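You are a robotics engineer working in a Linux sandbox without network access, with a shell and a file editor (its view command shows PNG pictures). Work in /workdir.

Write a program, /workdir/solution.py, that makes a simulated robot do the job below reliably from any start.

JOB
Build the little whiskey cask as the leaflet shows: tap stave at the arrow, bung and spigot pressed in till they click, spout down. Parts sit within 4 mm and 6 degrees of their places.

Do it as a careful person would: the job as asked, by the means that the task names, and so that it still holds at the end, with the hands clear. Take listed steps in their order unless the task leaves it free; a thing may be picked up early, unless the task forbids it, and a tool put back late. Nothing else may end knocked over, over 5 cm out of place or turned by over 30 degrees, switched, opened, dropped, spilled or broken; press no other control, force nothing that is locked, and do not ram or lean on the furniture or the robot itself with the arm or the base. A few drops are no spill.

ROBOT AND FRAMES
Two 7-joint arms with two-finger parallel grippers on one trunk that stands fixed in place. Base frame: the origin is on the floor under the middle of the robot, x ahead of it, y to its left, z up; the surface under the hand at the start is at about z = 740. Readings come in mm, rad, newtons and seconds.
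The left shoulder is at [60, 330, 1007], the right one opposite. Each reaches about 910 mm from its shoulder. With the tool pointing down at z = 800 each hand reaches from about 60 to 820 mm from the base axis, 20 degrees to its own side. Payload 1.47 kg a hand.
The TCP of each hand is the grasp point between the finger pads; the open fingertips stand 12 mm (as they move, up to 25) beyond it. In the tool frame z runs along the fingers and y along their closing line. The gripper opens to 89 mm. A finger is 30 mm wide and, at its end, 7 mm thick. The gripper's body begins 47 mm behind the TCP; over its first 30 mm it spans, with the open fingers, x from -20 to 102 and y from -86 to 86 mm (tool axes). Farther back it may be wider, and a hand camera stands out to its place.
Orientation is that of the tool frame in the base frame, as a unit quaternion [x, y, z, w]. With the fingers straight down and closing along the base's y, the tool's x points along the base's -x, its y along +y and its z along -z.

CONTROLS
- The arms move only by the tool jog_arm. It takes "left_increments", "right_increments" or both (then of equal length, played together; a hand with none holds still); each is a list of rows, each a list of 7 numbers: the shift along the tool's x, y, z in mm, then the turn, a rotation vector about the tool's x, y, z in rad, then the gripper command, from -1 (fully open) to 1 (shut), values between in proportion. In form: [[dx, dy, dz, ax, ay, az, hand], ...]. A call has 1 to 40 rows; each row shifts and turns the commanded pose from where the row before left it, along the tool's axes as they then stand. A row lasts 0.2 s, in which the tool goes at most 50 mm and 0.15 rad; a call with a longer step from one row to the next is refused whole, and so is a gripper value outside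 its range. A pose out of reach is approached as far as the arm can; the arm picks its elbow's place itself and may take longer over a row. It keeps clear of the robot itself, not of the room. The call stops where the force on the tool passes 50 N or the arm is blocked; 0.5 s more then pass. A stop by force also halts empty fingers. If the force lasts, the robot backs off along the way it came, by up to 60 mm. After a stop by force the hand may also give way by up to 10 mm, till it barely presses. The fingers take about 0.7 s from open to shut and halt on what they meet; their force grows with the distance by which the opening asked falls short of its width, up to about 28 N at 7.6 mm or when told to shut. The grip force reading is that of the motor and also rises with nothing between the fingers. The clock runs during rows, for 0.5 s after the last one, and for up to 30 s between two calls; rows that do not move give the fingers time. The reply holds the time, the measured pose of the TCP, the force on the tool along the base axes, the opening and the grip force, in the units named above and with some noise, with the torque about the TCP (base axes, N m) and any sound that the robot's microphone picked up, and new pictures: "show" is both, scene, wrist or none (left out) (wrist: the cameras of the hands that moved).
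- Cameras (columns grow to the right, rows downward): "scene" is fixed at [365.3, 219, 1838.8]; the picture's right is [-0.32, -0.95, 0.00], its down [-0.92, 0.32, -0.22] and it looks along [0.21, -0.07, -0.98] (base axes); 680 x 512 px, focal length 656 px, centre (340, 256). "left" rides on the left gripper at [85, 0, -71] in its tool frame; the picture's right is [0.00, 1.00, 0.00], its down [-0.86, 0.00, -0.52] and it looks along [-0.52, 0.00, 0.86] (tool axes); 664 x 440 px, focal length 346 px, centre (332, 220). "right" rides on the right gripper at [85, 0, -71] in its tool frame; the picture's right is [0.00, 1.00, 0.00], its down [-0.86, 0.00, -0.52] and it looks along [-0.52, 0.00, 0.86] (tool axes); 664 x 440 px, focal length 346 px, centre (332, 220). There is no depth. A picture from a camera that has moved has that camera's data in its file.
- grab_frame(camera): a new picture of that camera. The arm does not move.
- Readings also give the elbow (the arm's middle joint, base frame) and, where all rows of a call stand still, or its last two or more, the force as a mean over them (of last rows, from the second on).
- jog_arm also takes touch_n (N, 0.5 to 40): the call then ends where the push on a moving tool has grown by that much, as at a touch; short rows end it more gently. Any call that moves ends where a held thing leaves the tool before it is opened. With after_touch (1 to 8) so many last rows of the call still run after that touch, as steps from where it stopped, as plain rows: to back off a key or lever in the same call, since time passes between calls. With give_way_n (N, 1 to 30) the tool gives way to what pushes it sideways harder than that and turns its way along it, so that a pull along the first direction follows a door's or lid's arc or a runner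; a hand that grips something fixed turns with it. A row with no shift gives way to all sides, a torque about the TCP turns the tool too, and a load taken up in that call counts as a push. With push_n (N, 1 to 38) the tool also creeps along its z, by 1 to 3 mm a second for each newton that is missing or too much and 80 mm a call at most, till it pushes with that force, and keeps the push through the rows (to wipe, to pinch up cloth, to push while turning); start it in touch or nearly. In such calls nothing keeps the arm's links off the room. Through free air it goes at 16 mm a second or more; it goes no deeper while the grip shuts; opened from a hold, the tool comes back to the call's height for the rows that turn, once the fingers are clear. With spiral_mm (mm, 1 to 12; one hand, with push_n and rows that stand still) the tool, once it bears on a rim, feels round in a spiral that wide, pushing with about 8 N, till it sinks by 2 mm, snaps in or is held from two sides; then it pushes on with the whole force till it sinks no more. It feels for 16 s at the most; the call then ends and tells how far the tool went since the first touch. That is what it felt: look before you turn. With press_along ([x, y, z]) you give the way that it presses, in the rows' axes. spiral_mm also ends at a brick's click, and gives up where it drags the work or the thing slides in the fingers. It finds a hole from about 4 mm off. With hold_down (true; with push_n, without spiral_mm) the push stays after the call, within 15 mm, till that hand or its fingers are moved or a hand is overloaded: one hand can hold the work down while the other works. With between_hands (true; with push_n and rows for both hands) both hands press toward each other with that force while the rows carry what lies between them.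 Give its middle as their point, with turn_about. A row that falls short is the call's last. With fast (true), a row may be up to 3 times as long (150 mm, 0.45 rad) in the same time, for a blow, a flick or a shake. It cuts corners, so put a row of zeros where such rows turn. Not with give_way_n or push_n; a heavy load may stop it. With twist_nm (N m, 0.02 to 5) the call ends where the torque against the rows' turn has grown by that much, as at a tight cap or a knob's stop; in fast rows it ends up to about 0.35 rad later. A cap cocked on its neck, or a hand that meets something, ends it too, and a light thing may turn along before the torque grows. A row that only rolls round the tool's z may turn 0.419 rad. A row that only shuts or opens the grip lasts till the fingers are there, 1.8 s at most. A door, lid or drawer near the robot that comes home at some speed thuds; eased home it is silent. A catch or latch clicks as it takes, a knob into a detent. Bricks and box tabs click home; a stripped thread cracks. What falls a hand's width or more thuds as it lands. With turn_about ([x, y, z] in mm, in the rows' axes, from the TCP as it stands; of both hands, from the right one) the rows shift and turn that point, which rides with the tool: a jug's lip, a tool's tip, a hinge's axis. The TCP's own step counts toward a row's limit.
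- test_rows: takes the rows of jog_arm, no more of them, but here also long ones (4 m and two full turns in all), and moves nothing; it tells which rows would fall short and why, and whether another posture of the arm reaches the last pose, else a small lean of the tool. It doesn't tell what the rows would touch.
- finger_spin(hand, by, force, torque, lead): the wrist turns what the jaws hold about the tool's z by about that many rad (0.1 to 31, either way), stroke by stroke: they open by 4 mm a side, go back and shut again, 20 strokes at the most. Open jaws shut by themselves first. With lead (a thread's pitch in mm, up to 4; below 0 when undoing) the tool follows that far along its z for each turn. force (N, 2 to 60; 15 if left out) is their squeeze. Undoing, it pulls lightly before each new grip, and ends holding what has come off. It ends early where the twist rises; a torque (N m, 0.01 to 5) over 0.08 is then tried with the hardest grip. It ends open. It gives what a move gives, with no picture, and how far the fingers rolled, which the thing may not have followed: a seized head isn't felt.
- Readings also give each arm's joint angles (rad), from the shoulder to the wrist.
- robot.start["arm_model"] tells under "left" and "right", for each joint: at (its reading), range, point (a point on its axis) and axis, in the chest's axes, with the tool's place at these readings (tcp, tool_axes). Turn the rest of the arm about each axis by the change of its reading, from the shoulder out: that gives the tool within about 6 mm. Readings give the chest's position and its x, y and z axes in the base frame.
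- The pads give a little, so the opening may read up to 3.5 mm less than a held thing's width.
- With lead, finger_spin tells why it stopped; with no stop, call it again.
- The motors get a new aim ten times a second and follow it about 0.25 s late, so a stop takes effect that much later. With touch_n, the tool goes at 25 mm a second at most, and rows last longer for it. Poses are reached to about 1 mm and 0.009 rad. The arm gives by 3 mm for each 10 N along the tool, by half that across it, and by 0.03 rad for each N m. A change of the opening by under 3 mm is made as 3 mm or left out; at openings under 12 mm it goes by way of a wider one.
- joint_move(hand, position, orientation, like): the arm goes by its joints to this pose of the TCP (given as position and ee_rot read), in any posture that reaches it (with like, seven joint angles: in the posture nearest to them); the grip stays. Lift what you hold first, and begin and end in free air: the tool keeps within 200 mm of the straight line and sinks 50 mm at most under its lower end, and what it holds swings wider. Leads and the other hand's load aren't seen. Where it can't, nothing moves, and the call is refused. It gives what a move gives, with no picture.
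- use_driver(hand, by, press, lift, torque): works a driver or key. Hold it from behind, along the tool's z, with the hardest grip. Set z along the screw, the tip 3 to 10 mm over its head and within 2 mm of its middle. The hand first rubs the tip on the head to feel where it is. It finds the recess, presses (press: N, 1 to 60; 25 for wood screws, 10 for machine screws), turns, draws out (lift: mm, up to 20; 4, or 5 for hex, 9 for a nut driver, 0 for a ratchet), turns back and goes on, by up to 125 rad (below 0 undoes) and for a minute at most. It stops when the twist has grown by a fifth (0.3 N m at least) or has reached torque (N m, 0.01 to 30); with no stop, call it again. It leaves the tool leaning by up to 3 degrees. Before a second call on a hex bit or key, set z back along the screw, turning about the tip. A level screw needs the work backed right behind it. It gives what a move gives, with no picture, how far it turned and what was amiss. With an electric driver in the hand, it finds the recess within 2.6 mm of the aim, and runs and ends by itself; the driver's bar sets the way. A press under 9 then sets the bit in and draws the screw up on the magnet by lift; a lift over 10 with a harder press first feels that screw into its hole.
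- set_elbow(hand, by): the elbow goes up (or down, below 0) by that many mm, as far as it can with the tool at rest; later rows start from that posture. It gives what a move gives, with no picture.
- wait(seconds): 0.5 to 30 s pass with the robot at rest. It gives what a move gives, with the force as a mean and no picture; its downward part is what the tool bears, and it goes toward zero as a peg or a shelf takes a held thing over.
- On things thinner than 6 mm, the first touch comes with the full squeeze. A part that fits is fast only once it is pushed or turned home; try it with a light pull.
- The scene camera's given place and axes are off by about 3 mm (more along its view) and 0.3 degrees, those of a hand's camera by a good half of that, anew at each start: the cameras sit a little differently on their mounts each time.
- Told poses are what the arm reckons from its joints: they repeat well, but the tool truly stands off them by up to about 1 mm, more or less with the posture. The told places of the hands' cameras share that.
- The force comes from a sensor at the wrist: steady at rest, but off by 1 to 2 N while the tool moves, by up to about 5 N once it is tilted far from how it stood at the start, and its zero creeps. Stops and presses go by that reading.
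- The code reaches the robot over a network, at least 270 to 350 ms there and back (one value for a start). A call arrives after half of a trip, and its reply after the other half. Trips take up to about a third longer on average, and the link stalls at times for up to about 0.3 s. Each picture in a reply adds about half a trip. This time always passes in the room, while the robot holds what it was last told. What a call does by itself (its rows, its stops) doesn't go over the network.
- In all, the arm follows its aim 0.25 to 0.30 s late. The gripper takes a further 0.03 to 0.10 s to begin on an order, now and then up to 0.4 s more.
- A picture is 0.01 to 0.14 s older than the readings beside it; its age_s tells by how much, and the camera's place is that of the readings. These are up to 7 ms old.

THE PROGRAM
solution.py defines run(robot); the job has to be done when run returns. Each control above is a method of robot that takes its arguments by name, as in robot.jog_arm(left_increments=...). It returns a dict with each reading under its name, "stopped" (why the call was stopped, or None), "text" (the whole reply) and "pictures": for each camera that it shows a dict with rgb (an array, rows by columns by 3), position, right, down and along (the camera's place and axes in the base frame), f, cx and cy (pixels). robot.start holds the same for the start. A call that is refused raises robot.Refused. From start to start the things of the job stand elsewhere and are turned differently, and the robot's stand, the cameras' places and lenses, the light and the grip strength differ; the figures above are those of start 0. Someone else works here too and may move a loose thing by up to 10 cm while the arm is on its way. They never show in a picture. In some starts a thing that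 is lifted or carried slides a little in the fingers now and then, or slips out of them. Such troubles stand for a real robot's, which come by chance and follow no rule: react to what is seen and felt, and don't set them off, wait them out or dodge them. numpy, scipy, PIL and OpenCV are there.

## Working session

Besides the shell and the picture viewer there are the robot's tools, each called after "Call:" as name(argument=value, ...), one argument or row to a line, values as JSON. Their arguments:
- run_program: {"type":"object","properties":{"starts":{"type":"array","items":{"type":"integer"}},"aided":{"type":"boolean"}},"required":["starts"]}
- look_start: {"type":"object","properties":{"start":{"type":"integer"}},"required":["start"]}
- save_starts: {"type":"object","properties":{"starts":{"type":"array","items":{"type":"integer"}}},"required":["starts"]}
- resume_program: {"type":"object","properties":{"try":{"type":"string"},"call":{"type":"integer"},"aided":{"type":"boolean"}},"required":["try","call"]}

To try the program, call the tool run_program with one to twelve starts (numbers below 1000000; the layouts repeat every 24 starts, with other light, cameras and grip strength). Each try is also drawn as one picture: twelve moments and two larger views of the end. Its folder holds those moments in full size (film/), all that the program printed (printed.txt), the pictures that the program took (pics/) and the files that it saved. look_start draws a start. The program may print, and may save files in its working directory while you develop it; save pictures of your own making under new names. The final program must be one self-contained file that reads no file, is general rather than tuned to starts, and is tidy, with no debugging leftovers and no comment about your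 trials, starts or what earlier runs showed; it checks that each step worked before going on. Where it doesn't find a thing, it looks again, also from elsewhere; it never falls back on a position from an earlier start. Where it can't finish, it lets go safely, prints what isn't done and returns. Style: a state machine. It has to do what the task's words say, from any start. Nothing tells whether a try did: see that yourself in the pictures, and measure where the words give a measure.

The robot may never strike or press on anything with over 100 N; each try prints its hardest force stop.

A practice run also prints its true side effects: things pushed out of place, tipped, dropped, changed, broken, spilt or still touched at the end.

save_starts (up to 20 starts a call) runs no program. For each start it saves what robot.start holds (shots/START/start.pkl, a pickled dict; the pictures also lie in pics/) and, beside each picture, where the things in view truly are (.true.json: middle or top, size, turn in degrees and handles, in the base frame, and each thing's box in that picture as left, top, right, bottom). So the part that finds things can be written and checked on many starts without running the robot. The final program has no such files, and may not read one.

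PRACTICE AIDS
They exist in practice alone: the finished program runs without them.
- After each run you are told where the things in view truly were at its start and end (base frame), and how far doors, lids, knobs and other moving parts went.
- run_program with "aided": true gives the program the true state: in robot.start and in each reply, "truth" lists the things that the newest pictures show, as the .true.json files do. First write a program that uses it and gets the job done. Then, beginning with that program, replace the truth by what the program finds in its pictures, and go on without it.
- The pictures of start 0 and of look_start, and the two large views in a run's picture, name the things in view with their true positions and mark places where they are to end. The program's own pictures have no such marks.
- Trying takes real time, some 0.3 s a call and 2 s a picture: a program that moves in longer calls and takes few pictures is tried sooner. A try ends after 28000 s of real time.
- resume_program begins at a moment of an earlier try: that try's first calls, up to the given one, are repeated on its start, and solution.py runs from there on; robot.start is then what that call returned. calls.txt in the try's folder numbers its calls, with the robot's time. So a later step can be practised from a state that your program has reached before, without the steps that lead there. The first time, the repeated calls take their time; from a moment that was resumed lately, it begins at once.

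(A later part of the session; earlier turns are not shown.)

```bash
cd /workdir && cat src/70_bench.py src/80_job.py dev/debug.py
```

```text
# ---------------------------------------------------------------- what is known of the bench

# Camera places and the points that they look at, to see all of the bench from two sides at least.
SURVEY = {"right": [((400, -250), (440, -210)), ((580, -280), (600, -230)), ((720, -200), (770, -180)),
                    ((620, -40), (660, -60)), ((430, -50), (460, -80))],
          "left": [((390, 170), (440, 190)), ((570, 130), (590, 170)), ((740, 180), (770, 200)),
                   ((770, 450), (800, 430)), ((570, 490), (590, 430)), ((390, 460), (450, 410))]}
BENCH_LOW, BENCH_HIGH = np.array([240, -420, TABLE]), np.array([1020, 660, TABLE])
PARTS = {"head": 1, "iron hoop": 1, "copper hoop": 1, "brass hoop": 1, "spigot": 1, "bung": 1, "oak stave": 8}


def sheet(rings, spacing=12.0):
    return surface_points(Shape(rings, spacing=1e3).quads, spacing)


class Bench:
    """The things on the bench, and the looking that keeps that knowledge fresh."""

    def __init__(self, robot):
        reading = dict(robot.start)
        self.left, self.right = Arm(robot, "left", reading), Arm(robot, "right", reading)
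        self.left.other, self.right.other = self.right, self.left
        self.fixed = {}  # stand, rack, holder and leaflet by name
        self.loose = []
        self.built = []  # the parts of the cask, in the order they went in
        # Until the bench has been seen, all the room that things could take up is out of bounds.
        self.bounds = sheet([block((200, 1100), (-650, 750), [TABLE])[0], block((200, 1100), (-650, 750), [885])[0]])
        self.bounds = np.r_[self.bounds, sheet([block((780, 1100), (-650, 750), [TABLE])[0], block((930, 1100), (-650, 750), [1010])[0]])]
        self.strays = np.zeros((0, 3))

    @property
    def things(self):
        return [*self.fixed.values(), *self.loose, *self.built]

    @property
    def stand(self):
        return self.fixed["stand"].pose

    def all_of(self, name):
        return [thing for thing in self.loose if thing.kind.name.endswith(name)]

    def room(self, arm, without=(), extra=(), alone=False, bounded=True):
        """What the arm has to keep clear of: things, bounds, the trunk and, unless alone, the other arm."""
        points = [self.bounds[:len(self.bounds) * bounded], self.strays]
        points += [thing.skin for thing in [*self.things, *extra] if thing not in without]
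        centres, radii = grid([-20], [0], np.arange(700, 1150, 80)), np.full(6, 150)
        if not alone:
            other = arm.other
            points.append(apply(other.tool, surface_points(box_quads(other.boxes()), 7)))
            points += [other.load.skin] if other.held else []
            more = other.chain.balls(other.q)
            centres, radii = np.r_[centres, more[0]], np.r_[radii, more[1] + 10]
        return Room(np.concatenate(points), (centres, radii))

    def screens(self, thing):
        return quads_of([other for other in self.things if other is not thing])

    def look(self, arm, target, eyes, without=()):
        """A view of the target from the handiest of the eyes, or None where there is none."""
        room = self.room(arm)
        q = arm.viewpoint(room, self.room(arm, without, bounded=False), np.asarray(target, float), eyes)
        if q is None:
            return None
        arm.travel(room, q)
        return arm.snap()

    def park(self, arm):
        """Out of the other arm's way, high over its own side of the bench."""
        if abs(arm.tool[1, 3]) < 380 or arm.tool[2, 3] < 980:
            sign = np.sign(arm.chain.shoulder[1])
            t = pose((420, sign * 430, 1030), frame(0.3 * X - Z, X))
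            room = self.room(arm)
            q, _ = arm.posture(room, t, near=0)
            if q is not None:
                arm.travel(room, q)

    def sweep(self, arm, shift=(0, 0)):
        self.park(arm.other)
        views = []
        for place, aim in SURVEY[arm.side]:
            eye = np.r_[np.add(place, shift), 1110]
            inward = unit((arm.chain.shoulder - eye) * (1, 1, 0))
            views.append(self.look(arm, np.r_[aim, TABLE], [(eye + inward * by, by / 30) for by in (0, 25, 50, 90)], self.things))
        return [v for v in views if v]

    def search(self, name, views, most=1, least=0.5, height=135):
        return find(KINDS[name], views, BENCH_LOW, BENCH_HIGH + height * Z, self.things, most, least)

    def find_fixed(self, views):
        for name, height in (("stand", 45), ("rack", 10), ("holder", 8), ("leaflet", 135)):
            if name not in self.fixed:
                self.fixed.update({name: thing for thing in self.search(name, views, least=0.22, height=height)})

    def find_loose(self, views):
        """Looks for the parts that are neither built in nor known; gives the names of those still missing."""
        missing = []
        for name, count in PARTS.items():
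            word = name.split()[-1] if count > 1 else name
            count -= sum(thing.kind.name.endswith(word) for thing in self.loose + self.built)
            if count > 0:
                found = self.search(name, views, count, 0.5 if word == "stave" else 0.38, 135 if word == "stave" else 60)
                self.loose += found
                missing += [name] * (count - len(found))
        if not any(thing.kind.name == "tap stave" for thing in self.things):
            self.tell_tap_stave(views)
        hull = Hull(KINDS["oak stave"], views, BENCH_LOW, BENCH_HIGH + 135 * Z, self.things) if "oak stave" in missing else None
        self.strays = np.zeros((0, 3)) if hull is None else hull.solid_points()
        return missing

    def tell_tap_stave(self, views):
        """The tap stave is the one with brass where the boss would be."""
        shares = []
        for stave in self.all_of("stave"):
            points = apply(stave.pose @ BOSS, ring(8.3, 0.5, 10))
            facing = [v for v in views if unit(apply(inv(stave.pose @ BOSS), v.eye))[2] > 0.2]
            uv = [v.project(points[~v.hidden(points, self.screens(stave))]) for v in facing]
            seen = sum(sample(v.open, u).sum() for v, u in zip(facing, uv))
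            brass = sum(sample(v.open - v.misfit(BOSS_BRASS), u).sum() for v, u in zip(facing, uv))
            shares.append((brass / (seen + 3), stave))
        share, stave = max(shares, key=lambda pair: pair[0], default=(0, None))
        if share > 0.3:
            stave.kind = KINDS["tap stave"]

    def set_bounds(self):
        """The wall behind the leaflet, the leaflet's props, and the neighbouring kit to the right of the parts."""
        leaflet = self.fixed["leaflet"].pose
        foot, wall = leaflet[0, 3] - 100, leaflet[0, 3] + 105
        side = min(thing.skin[:, 1].min() for thing in self.things) - 32
        self.bounds = np.concatenate([
            apply(leaflet, sheet([block((-94, 96), (-210, 210), [0])[0], block((55, 60), (-210, 210), [260])[0]], 7)),
            grid([wall], np.arange(-650, 750, 12), np.arange(TABLE, 1350, 12)),
            sheet(block((500, wall), (side - 350, side), (TABLE, 862))),
            sheet([block((foot, wall), (side - 450, side - 60), [TABLE])[0], block((foot + 150, wall), (side - 450, side - 60), [1005])[0]])])

    def set_up_camera(self, arm, views):
        """Calibrates the hand's camera on the stand, seen with the hand turned three ways."""
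        stand, room = self.fixed["stand"], self.room(arm)
        out = (stand.pose[:3, 3] - arm.chain.shoulder) * (1, 1, 0)
        middle = stand.pose[:3, 3] - unit(out) * max(0, norm(out) - 650)
        views = list(views)
        for angle in (-1.6, 0, 1.6):
            for height in (150, 190, 230):
                q, _ = arm.posture(room, pose(middle + height * Z, frame(-Z, heading(bearing(out) + angle))))
                if q is not None and room.whole(arm.chain, q, WIDE, None) > 15:
                    arm.travel(room, q)
                    views.append(arm.snap())
                    break
        t, arm.mount = calibrate(STAND, stand.pose, views, arm.mount, self.screens(stand))
        return t

    def refit(self, thing, views, least=0.45):
        """Moves a thing to where the views show it, if they bear it out nearby; the last view has to agree."""
        screens = self.screens(thing)
        new = settled(thing.kind, thing.pose, views, screens) if thing in self.loose else refined(thing.kind, thing.pose, views, screens)
        shown = views[-1].shown_edges(thing.kind.shape, new.pose, screens)
        agreed = views[-1].agreement(thing.kind.shape, new.pose, shown) + 5 > 0.7 * least * shown[1].sum()
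        if new.score > least and agreed:
            thing.pose, thing.score = new.pose, new.score
        return new.score > least and agreed

    def side_view(self, arm, thing, away_from=()):
        """A close view of a thing from a side that differs from those of the given eyes."""
        eyes = []
        for angle, (rise, distance) in itertools.product(np.arange(8) * np.pi / 4, ((1.15, 215), (0.85, 230), (1.05, 290))):
            way = np.cos(rise) * heading(angle) + np.sin(rise) * Z
            likeness = max((way @ unit(eye - thing.middle) for eye in away_from), default=0)
            eyes.append((thing.middle + way * distance, 8 * max(0, likeness - 0.7) + (distance - 215) / 100))
        return self.look(arm, thing.middle, eyes, [thing])

    def check_load(self, arm, views):
        """Measures how the held thing sits between the fingers."""
        kind, tool = arm.held.kind, arm.tool
        if arm.width < 0.45 * arm.held_width - 1:
            raise Trouble(f"the {kind.name} is not in the hand")
        screens, pads = quads_of(self.things), pose(Z * (fingertip(arm.width) - 12))
        best = refined(kind, arm.load.pose, views, screens, IN_HAND, tool[:3, :3])
        for angle, slide in itertools.product((0, 0.1, -0.1, 0.22, -0.22, 0.4, -0.4), (0, 6)):
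            if best.score < 0.6 and (angle or slide):
                t = shifted(tool @ pads @ turn(1, angle) @ inv(pads) @ arm.held.pose, -slide * Z)
                best = max(best, refined(kind, t, views, screens, IN_HAND, tool[:3, :3]), key=lambda thing: thing.score)
        if best.score < 0.4:
            raise Trouble(f"the {kind.name} can't be made out in the hand")
        arm.held = Thing(kind, inv(tool) @ best.pose, best.score)


# ---------------------------------------------------------------- the job

class Job(Bench):
    """The state machine: each state is a method that gives the name of the next."""

    def __init__(self, robot):
        super().__init__(robot)
        self.post = None  # the right arm's posture and its camera's correction while it watches the left one work

    # ------------------------------------------------------------ states

    def survey(self):
        views = {arm: self.sweep(arm) for arm in (self.right, self.left)}
        both = views[self.left] + views[self.right]
        self.find_fixed(both)
        if "stand" not in self.fixed or "leaflet" not in self.fixed:
            raise Trouble("the stand or the leaflet isn't in sight")
        missing = self.find_loose(both)
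        self.set_bounds()
        self.fixed["stand"].pose = self.set_up_camera(self.left, views[self.left])
        self.park(self.left)
        self.set_up_camera(self.right, views[self.right])
        for thing in self.things:
            if thing is not self.fixed["stand"]:
                self.refit(thing, views[self.left if thing.middle[1] > 0 else self.right], 0.2)
        return "staves"

    def staves(self):
        if len(self.built) == 8:
            return "done"
        self.take_post()
        stave, plan = self.choose_stave()
        grasp = self.pick(self.left, stave, plan)
        (self.set_in if grasp.style == "top" else self.stand_up)(grasp)
        return "staves"

    # ------------------------------------------------------------ picking

    def pick(self, arm, thing, plan):
        """Looks at the thing from close by, takes it as the plan says and lifts it."""
        grasp = plan(thing)
        views = [v for v in [self.side_view(arm, thing, [(grasp.above @ CAMERA)[:3, 3]])] if v]
        for _ in range(3):
            arm.travel(self.room(arm), grasp.posture)
            views.append(arm.snap())
            if not self.refit(thing, views):
                raise Trouble(f"the {thing.kind.name} isn't where it was")
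            grasp = plan(thing)
            if grasp is None:
                raise Trouble(f"there is no way to take the {thing.kind.name}")
            if np.dot(apart(arm.tool, grasp.above), (1, 100)) < 25:
                break
        else:
            arm.travel(self.room(arm), grasp.posture)
        tool = thing.pose @ grasp.pose
        arm.opening = grasp.opening
        arm.move(grasp.above, stride=10)
        arm.grip(grasp.opening)
        arm.move(backed(tool, 36), stride=20, exact=True)
        if arm.feel(tool, stride=5) > 2.5:
            arm.move(grasp.above, stride=15)
            raise Trouble(f"the fingers met something on the way to the {thing.kind.name}")
        arm.grip(0)
        if not -4.5 < arm.width - grasp.width < 2.5:
            arm.grip(grasp.opening)
            arm.move(grasp.above, stride=15)
            raise Trouble(f"the {thing.kind.name} isn't between the fingers as it should be")
        self.loose.remove(thing)
        arm.held, arm.held_width = Thing(thing.kind, inv(grasp.pose)), grasp.width
        stopped = arm.jog(line(arm.tool, grasp.lift[0], 7) + line(*grasp.lift, 25))
        if stopped:
            raise Trouble(f"lifting the {thing.kind.name} failed: {stopped}")
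        self.check_load(arm, [arm.snap()])
        return grasp

    def let_go(self, arm, play, back):
        """Opens the fingers by play and draws the hand back; gives the thing as it was left."""
        thing = arm.load
        arm.grip(arm.held_width + play)
        arm.held = None
        arm.move(backed(arm.tool, back), stride=15)
        arm.opening = WIDE
        return thing

    # ------------------------------------------------------------ staves

    def slot(self, k):
        """The place of the k-th stave, counted anticlockwise from the arrow."""
        return self.stand @ turn(2, (k - 2) * np.pi / 4) @ pose((0, APOTHEM + 9.1, GROOVE_FLOOR + 62.5))

    def take_post(self):
        """Sets the right camera where it sees the stand and the bench in front of it."""
        arm, middle = self.right, self.stand[:3, 3]
        if self.post is None:
            self.park(self.left)
            eyes = [(middle + heading(angle) * 345 + 200 * Z, abs(angle + 1.95)) for angle in (-1.95, -1.7, -2.2, -1.45)]
            view = self.look(arm, middle + (-45, 20, 120), eyes, self.things)
            if view is None:
                raise Trouble("the right camera has no place to watch from")
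            self.post = calibrate(STAND, self.stand, [view], arm.mount, self.screens(self.fixed["stand"]), PINNED)[1]

    def both_views(self):
        view = self.right.snap()
        view.pose = view.told @ self.post
        return [view, self.left.snap()]

    def choose_stave(self):
        """The stave to take next, and the plan that gives its grasp."""
        loose = self.all_of("stave")
        leaning = [stave for stave in loose if not propped_by(stave, self.fixed.values())]
        props = {stave: [other for other in leaning if other is not stave and norm(other.middle - stave.middle) < 130 and
                         propped_by(other, [t for t in self.things if t is not other]) and
                         not propped_by(other, [t for t in self.things if t not in (stave, other)])] for stave in loose}
        wanted = self.all_of("oak stave" if self.built else "tap stave")
        options = [(stave, 5 * bool(props[stave]), True) for stave in wanted]
        options += [(other, 2 + 5 * bool(props[other]), False) for stave in wanted for other in props[stave] if other not in wanted]
        best, least = None, np.inf
        for stave, extra, due in sorted(options, key=lambda option: option[1] + option[0].tilt):
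            plan = functools.partial(self.plan_stave, due=due)
            grasp = plan(stave, ceiling=least - extra)
            if grasp is not None:
                best, least = (stave, plan), grasp.cost + extra
        if best is None:
            raise Trouble("no stave can be taken")
        return best

    def plan_stave(self, stave, due, ceiling=np.inf):
        k, room = len(self.built), self.room(self.left, [stave])
        standing = stave.tilt < 0.06 and abs(stave.middle[2] - TABLE - 62.5) < 3 and norm(stave.middle[:2] - (420, 280)) < 230
        grasps = (stave_grasps(-2.0 * (0 < k < 7)) if due else []) + ([] if standing else stave_grasps())
        spots = self.free_spots(stave)
        return best_grasp(self.left, stave, grasps, room, lambda grasp: self.plan_set_in(grasp, room) if grasp.style == "top"
                          else self.plan_set_down(self.left, grasp, stave.kind, spots, room), ceiling)

    def plan_set_in(self, grasp, room):
        slot = self.slot(len(self.built))
        tool = slot @ grasp.pose
        low = shifted(tool, 7 * slot[:3, 1] + 22 * Z)
        hover = shifted(low, 128 * Z)
        q, cost = self.left.posture(room, hover, [low, tool], near=0.05)
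        clear = q is not None and min(room.body(t, 24) for t in (tool, low)) > 2
        return (cost, q) if clear else (np.inf, None)

    def free_spots(self, thing):
        """Places on the bench before the left arm with room to stand something, the best first."""
        points = thinned(np.concatenate([self.strays] + [other.skin for other in self.things if other is not thing]), 7)
        places = grid(np.arange(350, 620, 25), np.arange(60, 540, 25))
        gaps = np.minimum(cKDTree(points[:, :2]).query(places)[0], norm(places - self.stand[:2, 3]) - 90)
        tall = points[points[:, 2] > TABLE + 55, :2]
        gaps = np.minimum(gaps, cKDTree(tall).query(places)[0] - 45) if len(tall) else gaps
        costs = norm(places - (410, 270)) / 200 + 25 / np.clip(gaps, 1, 90) + 1e3 * (gaps < 36)
        spots = []
        for k in np.argsort(costs):
            if costs[k] < 1e3 and len(spots) < 5 and all(norm(places[k] - place) > 60 for place, _ in spots):
                spots.append((places[k], costs[k]))
        return spots

    def plan_set_down(self, arm, grasp, kind, spots, room):
        """The cost of standing the held thing upright on a free spot, with the posture over it and its pose there."""
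        best = np.inf, None
        for (place, extra), angle in itertools.product(spots, np.arange(12) * np.pi / 6):
            if extra + 0.3 < best[0]:
                goal = pose(np.r_[place, TABLE - kind.box[0, 2]], about(2, angle))
                tool = goal @ grasp.pose
                away = backed(tool, 60)
                q, cost = arm.posture(room, shifted(tool, 45 * Z), [tool, away], near=0.05)
                if cost + extra < best[0] and min(room.body(t, grasp.width + 20) for t in (tool, away)) > 8:
                    best = cost + extra, (q, goal)
        return best

    def aim(self, arm, goal, views, above):
        """Measures the load and brings it exactly to a place above its goal."""
        self.check_load(arm, views)
        arm.move(shifted(goal, above) @ inv(arm.held.pose), stride=20, exact=True)

    def stand_up(self, grasp):
        arm, (q, goal) = self.left, grasp.after
        arm.travel(self.room(arm), q)
        self.aim(arm, goal, self.both_views(), 8 * Z)
        self.aim(arm, goal, self.both_views(), 3 * Z)
        arm.feel(shifted(goal, -0.8 * Z) @ inv(arm.held.pose), touch=3, stride=1)
        thing = self.let_go(arm, 20, 60)
        self.loose.append(thing)
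        arm.move(shifted(arm.tool, 40 * Z))
        if not self.refit(thing, self.both_views()):
            raise Trouble(f"the {thing.kind.name} didn't stay standing")

    def set_in(self, grasp):
        """Down beside its neighbours, in toward the middle just over the rim, and down into the groove."""
        arm, k = self.left, len(self.built)
        arm.travel(self.room(arm), grasp.after)
        slot = self.slot(k)
        out = slot[:3, 1]
        self.aim(arm, slot, self.both_views(), 7 * out + 135 * Z)
        if arm.feel(shifted(slot, 7 * out + 22 * Z) @ inv(arm.held.pose), stride=5) > 3:
            raise Trouble("the stave met something on its way down")
        views = self.both_views()
        self.check_load(arm, views)
        stand = refined(KINDS["stand"], self.stand, views[1:], np.r_[self.screens(self.fixed["stand"]), arm.load.quads], (2, 2, 1, 1e-3, 1e-3, 0.01))
        if stand.score > 0.3:
            slot = stand.pose @ inv(self.stand) @ slot
        seat = slot @ inv(arm.held.pose)
        arm.move(shifted(seat, 5 * out + 21 * Z), stride=3, exact=True)
        arm.feel(shifted(seat, 0.5 * out + 20.5 * Z), touch=6, stride=1.5)
        short = arm.feel(shifted(seat, -1.2 * Z), touch=6, stride=2)
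        if short > 4:
            raise Trouble("the stave didn't go into the groove")
        stave = self.let_go(arm, 10, 50)
        self.built.append(stave)
        if not self.refit(stave, self.both_views(), 0.3):
            raise Trouble("the stave isn't in its place")


def run(robot):
    job, state = Job(robot), "survey"
    while state != "done":
        state = getattr(job, state)()
# ---- development hooks (not part of the final program)
import os, pickle, sys, time, traceback
np.set_printoptions(precision=2, suppress=True, linewidth=200)
LOG = open("log.txt", "w", buffering=1)
DBG = dict(calls=0, n=0, job=None, t0=time.time())
CONF = eval(open("/workdir/dev/conf.txt").read())
def log(*a): print("[%d]" % DBG["calls"], *a, file=LOG)
def deg(step): return (np.array(step) * [1, 1, 1, 57.3, 57.3, 57.3]).round(1)
def overlay(tag, views, things):
    ims = []
    for v in views[-4:]:
        im = cv2.resize((255 * (v.rgb[..., ::-1] / 255.) ** .7).astype(np.uint8), None, fx=2, fy=2, interpolation=cv2.INTER_CUBIC)
        for n, th in enumerate(things):
            k, w = v.shown_edges(th.kind.shape, th.pose)
            for p in (v.project(apply(th.pose, th.kind.shape.points[k])) + .5) * 2 - .5:
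                cv2.circle(im, tuple(np.round(p).astype(int).tolist()), 1, [(0, 255, 0), (255, 0, 255), (255, 255, 0)][n % 3], -1)
        u = np.clip(v.project(things[0].middle) * 2 - 280, 0, v.size * 2 - 560).astype(int)
        ims.append(im[u[1]:u[1] + 560, u[0]:u[0] + 560])
    name = "d%03d_%s.jpg" % (DBG["calls"], tag.replace(" ", "_"))
    cv2.imwrite(name, np.hstack(ims))
def wrap(cls, name):
    def deco(f):
        old = getattr(cls, name)
        setattr(cls, name, lambda self, *a, **k: f(old, self, *a, **k))
    return deco
@wrap(View, "__init__")
def _(old, self, picture, *a, **k):
    old(self, picture, *a, **k); self.rgb = picture["rgb"]
@wrap(Arm, "snap")
def _(old, self):
    DBG["calls"] += 1; v = old(self); v.call = DBG["calls"]
    pickle.dump(dict(told=v.told, pose=v.pose, tool=self.tool, width=self.width, screens=v.screens, side=self.side,
                     held=self.held and (self.held.kind.name, self.held.pose), png=cv2.imencode(".png", v.rgb)[1]), open("v%03d.pkl" % DBG["calls"], "wb"))
    return v
@wrap(Arm, "call")
def _(old, self, control, **k):
    DBG["calls"] += 1
    r = old(self, control, **k)
    extra = [l for l in r["text"].split("\n") if l.split(":")[0] not in r]
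    log("  ", self.side[0], control[:4], len(k.get(self.side + "_increments", [])), "T" if "touch_n" in k else "", self.tool[:3, 3].round(1), "w", self.width, "F", self.force, "t", r["t"],
        *(["STOP", r["stopped"]] if r["stopped"] else []), *extra)
    if "truth" in r: DBG["truth"] = r["truth"]
    return r
@wrap(Arm, "feel")
def _(old, self, *a, **k):
    left = old(self, *a, **k); log("feel left %.1f" % left); return left
@wrap(Bench, "refit")
def _(old, self, thing, views, *a, **k):
    before = thing.pose; ok = old(self, thing, views, *a, **k)
    log("refit", thing.kind.name, ok, "%.2f" % thing.score, thing.middle.round(1), "tilt %.1f" % np.degrees(thing.tilt), deg(offset(before, thing.pose)))
    if len(views) < 5: overlay("refit", views, [thing])
    return ok
@wrap(Bench, "check_load")
def _(old, self, arm, views):
    before = arm.held.pose
    try: old(self, arm, views)
    finally:
        log("load %.2f" % arm.held.score, deg(offset(before, arm.held.pose))); overlay("load", views, [arm.load])
@wrap(Bench, "set_up_camera")
def _(old, self, arm, views):
    t = old(self, arm, views); log("camera", arm.side, deg(offset(SAME, arm.mount) * [1, 1, 1, 10, 10, 10]), "told", deg(offset(CAMERA, arm.camera)), "stand", t[:3, 3], np.degrees(bearing(t[:3, 0]))); return t
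@wrap(Bench, "find_loose")
def _(old, self, views):
    m = old(self, views); log("missing", m, "strays", len(self.strays))
    for t in self.things: log("  ", t.kind.name, "%.2f" % t.score, t.middle.round(), "tilt %.0f" % np.degrees(t.tilt))
    return m
@wrap(Job, "pick")
def _(old, self, arm, thing, plan):
    log("PICK", thing.kind.name, thing.middle.round(), "tilt %.0f" % np.degrees(thing.tilt))
    g = old(self, arm, thing, plan); log("grasp", g.style, "cost %.1f width %.1f open %.1f" % (g.cost, g.width, g.opening), g.pose[:3, 3], g.pose[:3, 2], g.pose[:3, 0]); return g
def dump(job, state):
    pack = lambda t: (t.kind.name, t.pose, t.score)
    d = {k: v for k, v in job.__dict__.items() if k not in ("left", "right", "fixed", "loose", "built")}
    arms = {a.side: (a.camera, a.mount, a.opening, a.held and pack(a.held), a.held_width) for a in (job.left, job.right)}
    pickle.dump((state, DBG["calls"], d, arms, [pack(t) for t in job.fixed.values()], [pack(t) for t in job.loose], [pack(t) for t in job.built]), open("state%03d.pkl" % DBG["calls"], "wb"))
def restore(job, name):
    state, DBG["calls"], d, arms, fixed, loose, built = pickle.load(open(name, "rb"))
    un = lambda p: Thing(KINDS[p[0]], p[1], p[2])
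    job.__dict__.update(d); job.fixed = {p[0]: un(p) for p in fixed}; job.loose = [un(p) for p in loose]; job.built = [un(p) for p in built]
    for a in (job.left, job.right):
        a.camera, a.mount, a.opening, held, a.held_width = arms[a.side]; a.held = held and un(held)
    return state
def run(robot):
    if CONF.get("resume") and not all(s in robot.start.get("pictures", {}) for s in ("left", "right")):
        robot.start["pictures"] = {s: dict(position=np.zeros(3), along=Z, right=X) for s in ("left", "right")}
    job, state = Job(robot), "survey"
    if CONF.get("resume"): state = restore(job, CONF["resume"])
    steps = 0
    try:
        while state != "done" and steps < CONF.get("steps", 999) and state != CONF.get("until"):
            dump(job, state); log("STATE", state, "built", len(job.built), "real %.0f" % (time.time() - DBG["t0"]))
            state = job.step(state) if hasattr(job, "step") else getattr(job, state)(); steps += 1
        dump(job, state)
    except Exception:
        log(traceback.format_exc()); print(traceback.format_exc()[-500:])
    log("END", state, "built", len(job.built), "real %.0f" % (time.time() - DBG["t0"]))
    print("END", state, "built", len(job.built), "calls", DBG["calls"])
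```

View /workdir/start0/pics/000_scene.png

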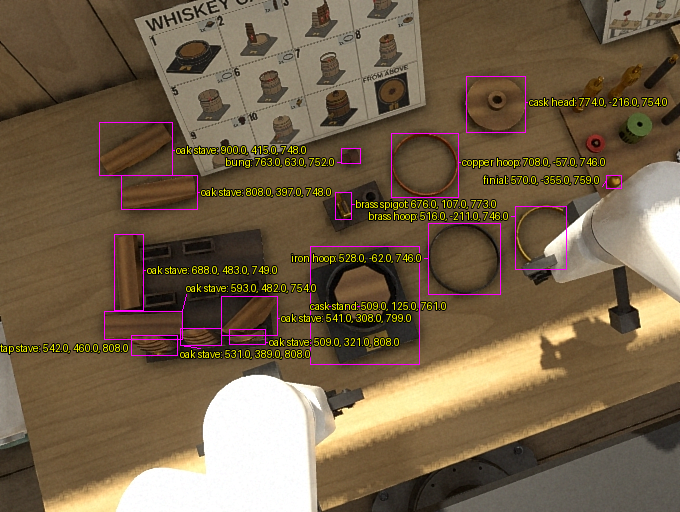

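```bash
cd /workdir && cat tmp/plan0.py tmp/lib.py tmp/data.py tmp/top.py dev/exp1.py dev/build.py; ls runs; ls runs/011_start0 | head -80
```

```text
from lib import *
class Fake:
    Refused=ValueError
    start=pickle.load(open('/workdir/shots/0/start.pkl','rb'))
def make(lay):
    j=Job(Fake);mount,K=pickle.load(open('k%d.pkl'%lay,'rb'))
    for n,t in K:
        if n in('stand','rack','holder'): j.fixed[n]=Thing(KINDS[n],t)
        else: j.loose.append(Thing(KINDS[n],t))
    f='lf%d.pkl'%lay
    import os
    if not os.path.exists(f):
        V=[mk(pic(lay,n)) for n in ('l0','l1','l2','l3','l4','l5','r0','r1','r2')];j.find_fixed(V);print(lay,j.fixed['leaflet'].score,j.fixed['leaflet'].pose[:2,3]);pickle.dump(j.fixed['leaflet'].pose,open(f,'wb'))
    j.fixed['leaflet']=Thing(KINDS['leaflet'],pickle.load(open(f,'rb')))
    for n,tn in(('head','cask head'),('iron hoop',)*2,('copper hoop',)*2,('brass hoop',)*2): j.loose.append(Thing(KINDS[n],pose(np.r_[tr(lay,tn)[0]['centre'][:2],740])))
    T=tr(lay,'oak stave')+tr(lay,'tap stave');F=pickle.load(open('s%d.pkl'%lay,'rb'))
    for r in T:
        f=min(F,key=lambda f:norm(f[:3,3]-r['centre']))
        if norm(f[:3,3]-r['centre'])<5: j.loose.append(Thing(KINDS[r['name']],f))
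    j.set_bounds()
    for a,t in((j.left,pose((420,430,1030),frame(.3*X-Z,X))),(j.right,pose((420,-430,1030),frame(.3*X-Z,X)))): put(a,a.chain.postures(t)[0][0])
    return j
def put(a,q):
    t=a.chain.tool(q);a.reading.update({a.side+'_joint angles':q,a.side+'_position':t[:3,3],a.side+'_ee_rot':Rotation.from_matrix(t[:3,:3]).as_quat()})
if __name__=='__main__':
  for lay in map(int,sys.argv[1:]):
    j=make(lay);s='%2d'%lay;t0=time.time()
    if not j.all_of('tap stave'): j.built.append(Thing(KINDS['tap stave'],j.slot(0)))
    while j.all_of('stave'):
        try: st,plan=j.choose_stave()
        except Trouble: s+=' STUCK '+str([(t.middle.round().tolist(),round(np.degrees(t.tilt))) for t in j.all_of('stave')]);break
        g=plan(st);s+=' %s%.1f'%(g.style[0],g.cost)
        if g.style=='top': j.loose.remove(st);j.built.append(Thing(st.kind,j.slot(len(j.built))))
        else: st.pose=g.after[1];s+='@%.0f'%np.degrees(np.arccos(-g.pose[2,2]))
    print(s,'%.0fs'%(time.time()-t0),flush=True)
import sys,time,pickle,glob
sys.path.insert(0,'/workdir/dev')
import build
open('/workdir/tmp/_all.py','w').write(build.source())
from _all import *
from data import *
np.set_printoptions(precision=2,suppress=True,linewidth=170)
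def draw(v,rgb,items,sc=2,gam=0.7,crop=None,screens=None):
    im=cv2.resize((255*(rgb[...,::-1]/255.)**gam).astype(np.uint8),None,fx=sc,fy=sc,interpolation=cv2.INTER_CUBIC);U=[]
    cols=[(0,255,0),(255,0,255),(255,255,0),(0,0,255),(255,0,0),(0,255,255),(255,255,255),(128,255,128)]
    for n,(shape,t) in enumerate(items):
        k,w=v.shown_edges(shape,t,screens);P=apply(t,shape.points[k]);T=shape.tangents[k]@t[:3,:3].T*0.8
        a=(v.project(P-T)+.5)*sc-.5;b=(v.project(P+T)+.5)*sc-.5;U.append(a)
        for p,q in zip(a,b): cv2.line(im,tuple(np.round(p*8).astype(int).tolist()),tuple(np.round(q*8).astype(int).tolist()),cols[n%8],1,cv2.LINE_AA,3)
    if crop is not None and len(np.concatenate(U)):
        U=np.concatenate(U);lo=np.maximum(U.min(0)-crop,0).astype(int);hi=(U.max(0)+crop).astype(int);im=im[lo[1]:hi[1],lo[0]:hi[0]]
    return im
def shape_fit(make,x0,obs,sig,its=6,slack=FREE):
    """obs: list of (views,t); fits shape parameters with a free pose for each"""
    x=np.array(x0,float);T=[t for _,t in obs]
    for it in range(its):
        S=make(x);H=np.diag(1/np.square(sig));g=H@(np.array(x0)-x);sc=[]
        D=[]
        for j in range(len(x)):
            y=x.copy();y[j]+=1e-3;S2=make(y);D.append((S2.points-S.points)/1e-3 if S2.points.shape==S.points.shape else S.points*0)
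        D=np.array(D)
        for i,(views,_) in enumerate(obs):
            T[i],s,_=fit(S,T[i],views,slack=slack,reaches=(4,3,2,1.5) if it==0 else (1.5,1));sc.append(s);A=[];B=[];W=[]
            for v in views:
                sh=v.shown_edges(S,T[i])
                if not len(sh[0]): continue
                J,m,w=v.pulls(S,T[i],sh,2 if it<its-2 else 1.2);A.append(np.c_[np.einsum('jnk,nk->nj',D[:,sh[0]]@T[i][:3,:3].T,J[:,:3]),J]);B.append(m);W.append(w/(1+(m/1.)**2))
            A,B,W=map(np.concatenate,(A,B,W));h=A.T*W@A;b=A.T*W@B;n=len(x);h[n:,n:]+=np.diag(1/np.square(slack))
            K=h[:n,n:]@np.linalg.inv(h[n:,n:]);H=H+h[:n,:n]-K@h[n:,:n];g=g+b[:n]-K@b[n:]
        x+=np.linalg.solve(H,g)
    print(x,'\n sd',np.sqrt(np.diag(np.linalg.inv(H))),'\n score',np.array(sc));return x,T
CAM=pose([85,0,-71],frame(np.array([-0.5175,0,0.8557]),Y))
def toolof(c): return pose(c['position'],frame(c['along'],np.array(c['right'],float)))@inv(CAM)
FING=Shape(block((-17,17),(44,60),(-60,13)),block((-17,17),(-60,-44),(-60,13)))
def load(f): return list(pickle.load(open('/workdir/runs/'+f+'.pkl','rb'))['pictures'].values())[0]
def mk(c,mount=np.eye(4)): 
    v=View(c,mount,screens=[FING.placed(toolof(c))]);v.rgb=c['rgb'];return v
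def tr(lay,name): return [t for t in truth(lay) if t['name']==name]
import glob,pickle,numpy as np,cv2
def folder(lay):
    for s in range(100,124):
        if s%24==lay: return glob.glob('/workdir/runs/00[89]_start%d'%s)[0]
def shot(lay,n): return pickle.load(open(folder(lay)+'/%s.pkl'%n,'rb'))
def pic(lay,n): return list(shot(lay,n)['pictures'].values())[0]
def truth(lay):
    T=[]
    for n in ['l0','l1','l2','l3','l4','l5','l6','stand0','small0','small1','r0','r1','r2','s']:
        r=shot(lay,n)
        for t in r.get('truth',[]):
            if not any(u['name']==t['name'] and np.linalg.norm(np.subtract(u['centre'],t['centre']))<10 for u in T): T.append(t)
    return T
def tile(ims,cols,out='/workdir/tmp/a.png',sc=1):
    ims=[cv2.resize(i,None,fx=sc,fy=sc,interpolation=cv2.INTER_AREA if sc<1 else cv2.INTER_CUBIC) if sc!=1 else i for i in ims]
    ims=[np.dstack([i]*3) if i.ndim==2 else i for i in ims]
    H=max(i.shape[0] for i in ims);W=max(i.shape[1] for i in ims)
    rows=-(-len(ims)//cols); o=np.zeros((H*rows,W*cols,3),np.uint8)
    for k,i in enumerate(ims): o[k//cols*H:k//cols*H+i.shape[0],k%cols*W:k%cols*W+i.shape[1]]=i
    cv2.imwrite(out,o)
from plan0 import *
def topview(j,x0=330,x1=1010,y0=-20,y1=640,sc=0.72,mark=()):
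    im=np.full((int((x1-x0)*sc),int((y1-y0)*sc),3),235,np.uint8)
    P=lambda p:np.stack([(y1-p[...,1])*sc,(x1-p[...,0])*sc],-1)
    Q=[]
    for t in j.things:
        c={'oak stave':(60,120,190),'tap stave':(40,180,230),'rack':(90,90,90),'stand':(130,110,100),'leaflet':(255,255,255)}.get(t.kind.name,(120,160,120))
        if t in mark: c=(60,60,230)
        for q in t.quads:
            n=unit(np.cross(q[2]-q[0],q[3]-q[1]))
            if n[2]>0: Q.append((q[:,2].mean() if t.kind.loose else q[:,2].min()-3,q,np.array(c)*(0.55+0.45*abs(n@unit([.4,.3,.8])))))
    for z,q,c in sorted(Q,key=lambda a:a[0]): cv2.fillConvexPoly(im,np.round(P(q)*4).astype(np.int32),c.tolist(),cv2.LINE_AA,2)
    cv2.circle(im,tuple(P(np.array([60,330.])).astype(int).tolist()),int(715*sc),(0,0,255),1)
    return im
if __name__=='__main__':
    ims=[]
    for lay in map(int,sys.argv[1:]):
        j=make(lay);im=topview(j,sc=0.55);cv2.putText(im,'%d (%d)'%(lay,len(j.all_of('stave'))),(5,20),0,.6,(0,0,0),2);ims.append(im)
    tile(ims,4)
def run(robot):
    job = Job(robot); restore(job, "/workdir/runs/011_start0/state037.pkl"); DBG["calls"]=0
    a = job.left; rng = np.random.default_rng(0)
    job.park(job.right)
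    q,_ = a.posture(job.room(a), pose((520,200,960), frame(-Z, X))); a.travel(job.room(a), q)
    robot.wait(seconds=1); a.call("wait", seconds=0.5)
    cmd = a.tool
    for size in [0.5]*5+[2]*5+[10]*4+[35]*4:
        d = unit(rng.normal(size=3))*size
        new = shifted(cmd, d); step = inv(cmd) @ new; cmd = new
        a.call("jog_arm", left_increments=[[*map(float, step[:3,3]),0,0,0,-1]]); e1 = offset(cmd, a.tool)
        a.call("wait", seconds=0.5); e2 = offset(cmd, a.tool)
        a.call("wait", seconds=1.0); e3 = offset(cmd, a.tool)
        log("MOVE", size, d.round(1), deg(e1), deg(e2), deg(e3))
    # press and drag
    for target, rot, shift in (((809,396), 0.8, (-20,0,0)), ((900,414), 0.0, (-35,20,0))):
        st = min(job.loose, key=lambda t: norm(t.middle[:2]-target))
        room = job.room(a, [st])
        y = st.pose[:3,2]*(1,1,0); out = unit(np.cross(y, Z)); out *= np.sign(out[0])
        top = st.pose[:3,3]*(1,1,0) + Z*757 + out*8
        tilt = rad(35 if rot else 48)
        z = np.sin(tilt)*out - np.cos(tilt)*Z
        R = frame(z, Z)
        w = 56
        tool = pose(top, R) @ pose((16,0,-fingertip(w)))
        log("tool", tool[:3,3], R[:,0])
        above = shifted(backed(tool, 20), 20*Z)
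        q, c = a.posture(room, above, [tool]); log("posture", q, c)
        if q is None: continue
        a.travel(job.room(a), q); a.grip(w); v = a.snap(); job.refit(st, [v], 0.3)
        a.move(shifted(tool, 8*Z), stride=10)
        a.feel(shifted(tool, -6*Z), touch=3, stride=1.5)
        a.snap()
        t0 = a.tool; mid = st.middle
        poses = [shifted(pose(mid) @ turn(2, rot*k/15) @ pose(-mid) @ t0, np.array(shift)*k/15) for k in range(1,16)]
        try: a.jog(poses, push_n=5, press_along=(t0[:3,:3].T @ -Z).tolist())
        except Trouble as e: log(e)
        a.snap()
        a.move(shifted(backed(a.tool, 20), 25*Z), stride=10)
        st.pose = shifted(pose(mid) @ turn(2, rot) @ pose(-mid) @ st.pose, shift)
        job.refit(st, [a.snap()], 0.3)
        a.move(shifted(a.tool, (-70,0,80)))
import glob,sys
def source(upto='99'):
    return ''.join(open(f).read() for f in sorted(glob.glob('/workdir/src/[0-9]*.py')) if f.split('/')[-1][:2]<=upto)
if __name__=='__main__':
    s=source().rstrip('\n')+'\n'
    for f in sys.argv[1:]: s+='\n\n'+open(f).read()
    open('/workdir/solution.py','w').write(s); print(len(s.splitlines()),'lines')
002_start1
004_start0
005_start0
006_start1
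007_start0
007_start1
008_start100
008_start101
008_start102
008_start103
008_start104
008_start105
008_start106
008_start107
008_start108
008_start109
008_start110
008_start111
009_start112
009_start113
009_start114
009_start115
009_start116
009_start117
009_start118
009_start119
009_start120
009_start121
009_start122
009_start123
010_start0
010_start1
010_start2
010_start3
011_start0
011_start1
012_start0
calls.txt
d043_refit.jpg
d052_load.jpg
d056_load.jpg
d062_load.jpg
d071_refit.jpg
d075_refit.jpg
d084_load.jpg
d088_load.jpg
d093_load.jpg
d102_refit.jpg
d106_refit.jpg
d115_load.jpg
d120_load.jpg
d125_load.jpg
d134_refit.jpg
d138_refit.jpg
d147_load.jpg
d150_load.jpg
d156_load.jpg
d165_refit.jpg
d169_refit.jpg
d178_load.jpg
d183_load.jpg
d188_load.jpg
d197_refit.jpg
film
film.png
log.txt
pics
printed.txt
solution.py
state000.pkl
state037.pkl
state071.pkl
state102.pkl
state134.pkl
state165.pkl
state197.pkl
v003.pkl
v005.pkl
v007.pkl
v009.pkl
v011.pkl
v014.pkl
v016.pkl
v018.pkl
v020.pkl
v022.pkl
v024.pkl
v026.pkl
v028.pkl
v030.pkl
v033.pkl
v035.pkl
v037.pkl
v039.pkl
v041.pkl
v043.pkl
v052.pkl
v055.pkl
v056.pkl
v061.pkl
v062.pkl
v070.pkl
v071.pkl
v073.pkl
v075.pkl
v084.pkl
v087.pkl
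v088.pkl
v092.pkl
v093.pkl
v101.pkl
v102.pkl
v104.pkl
v106.pkl
v115.pkl
v119.pkl
v120.pkl
```

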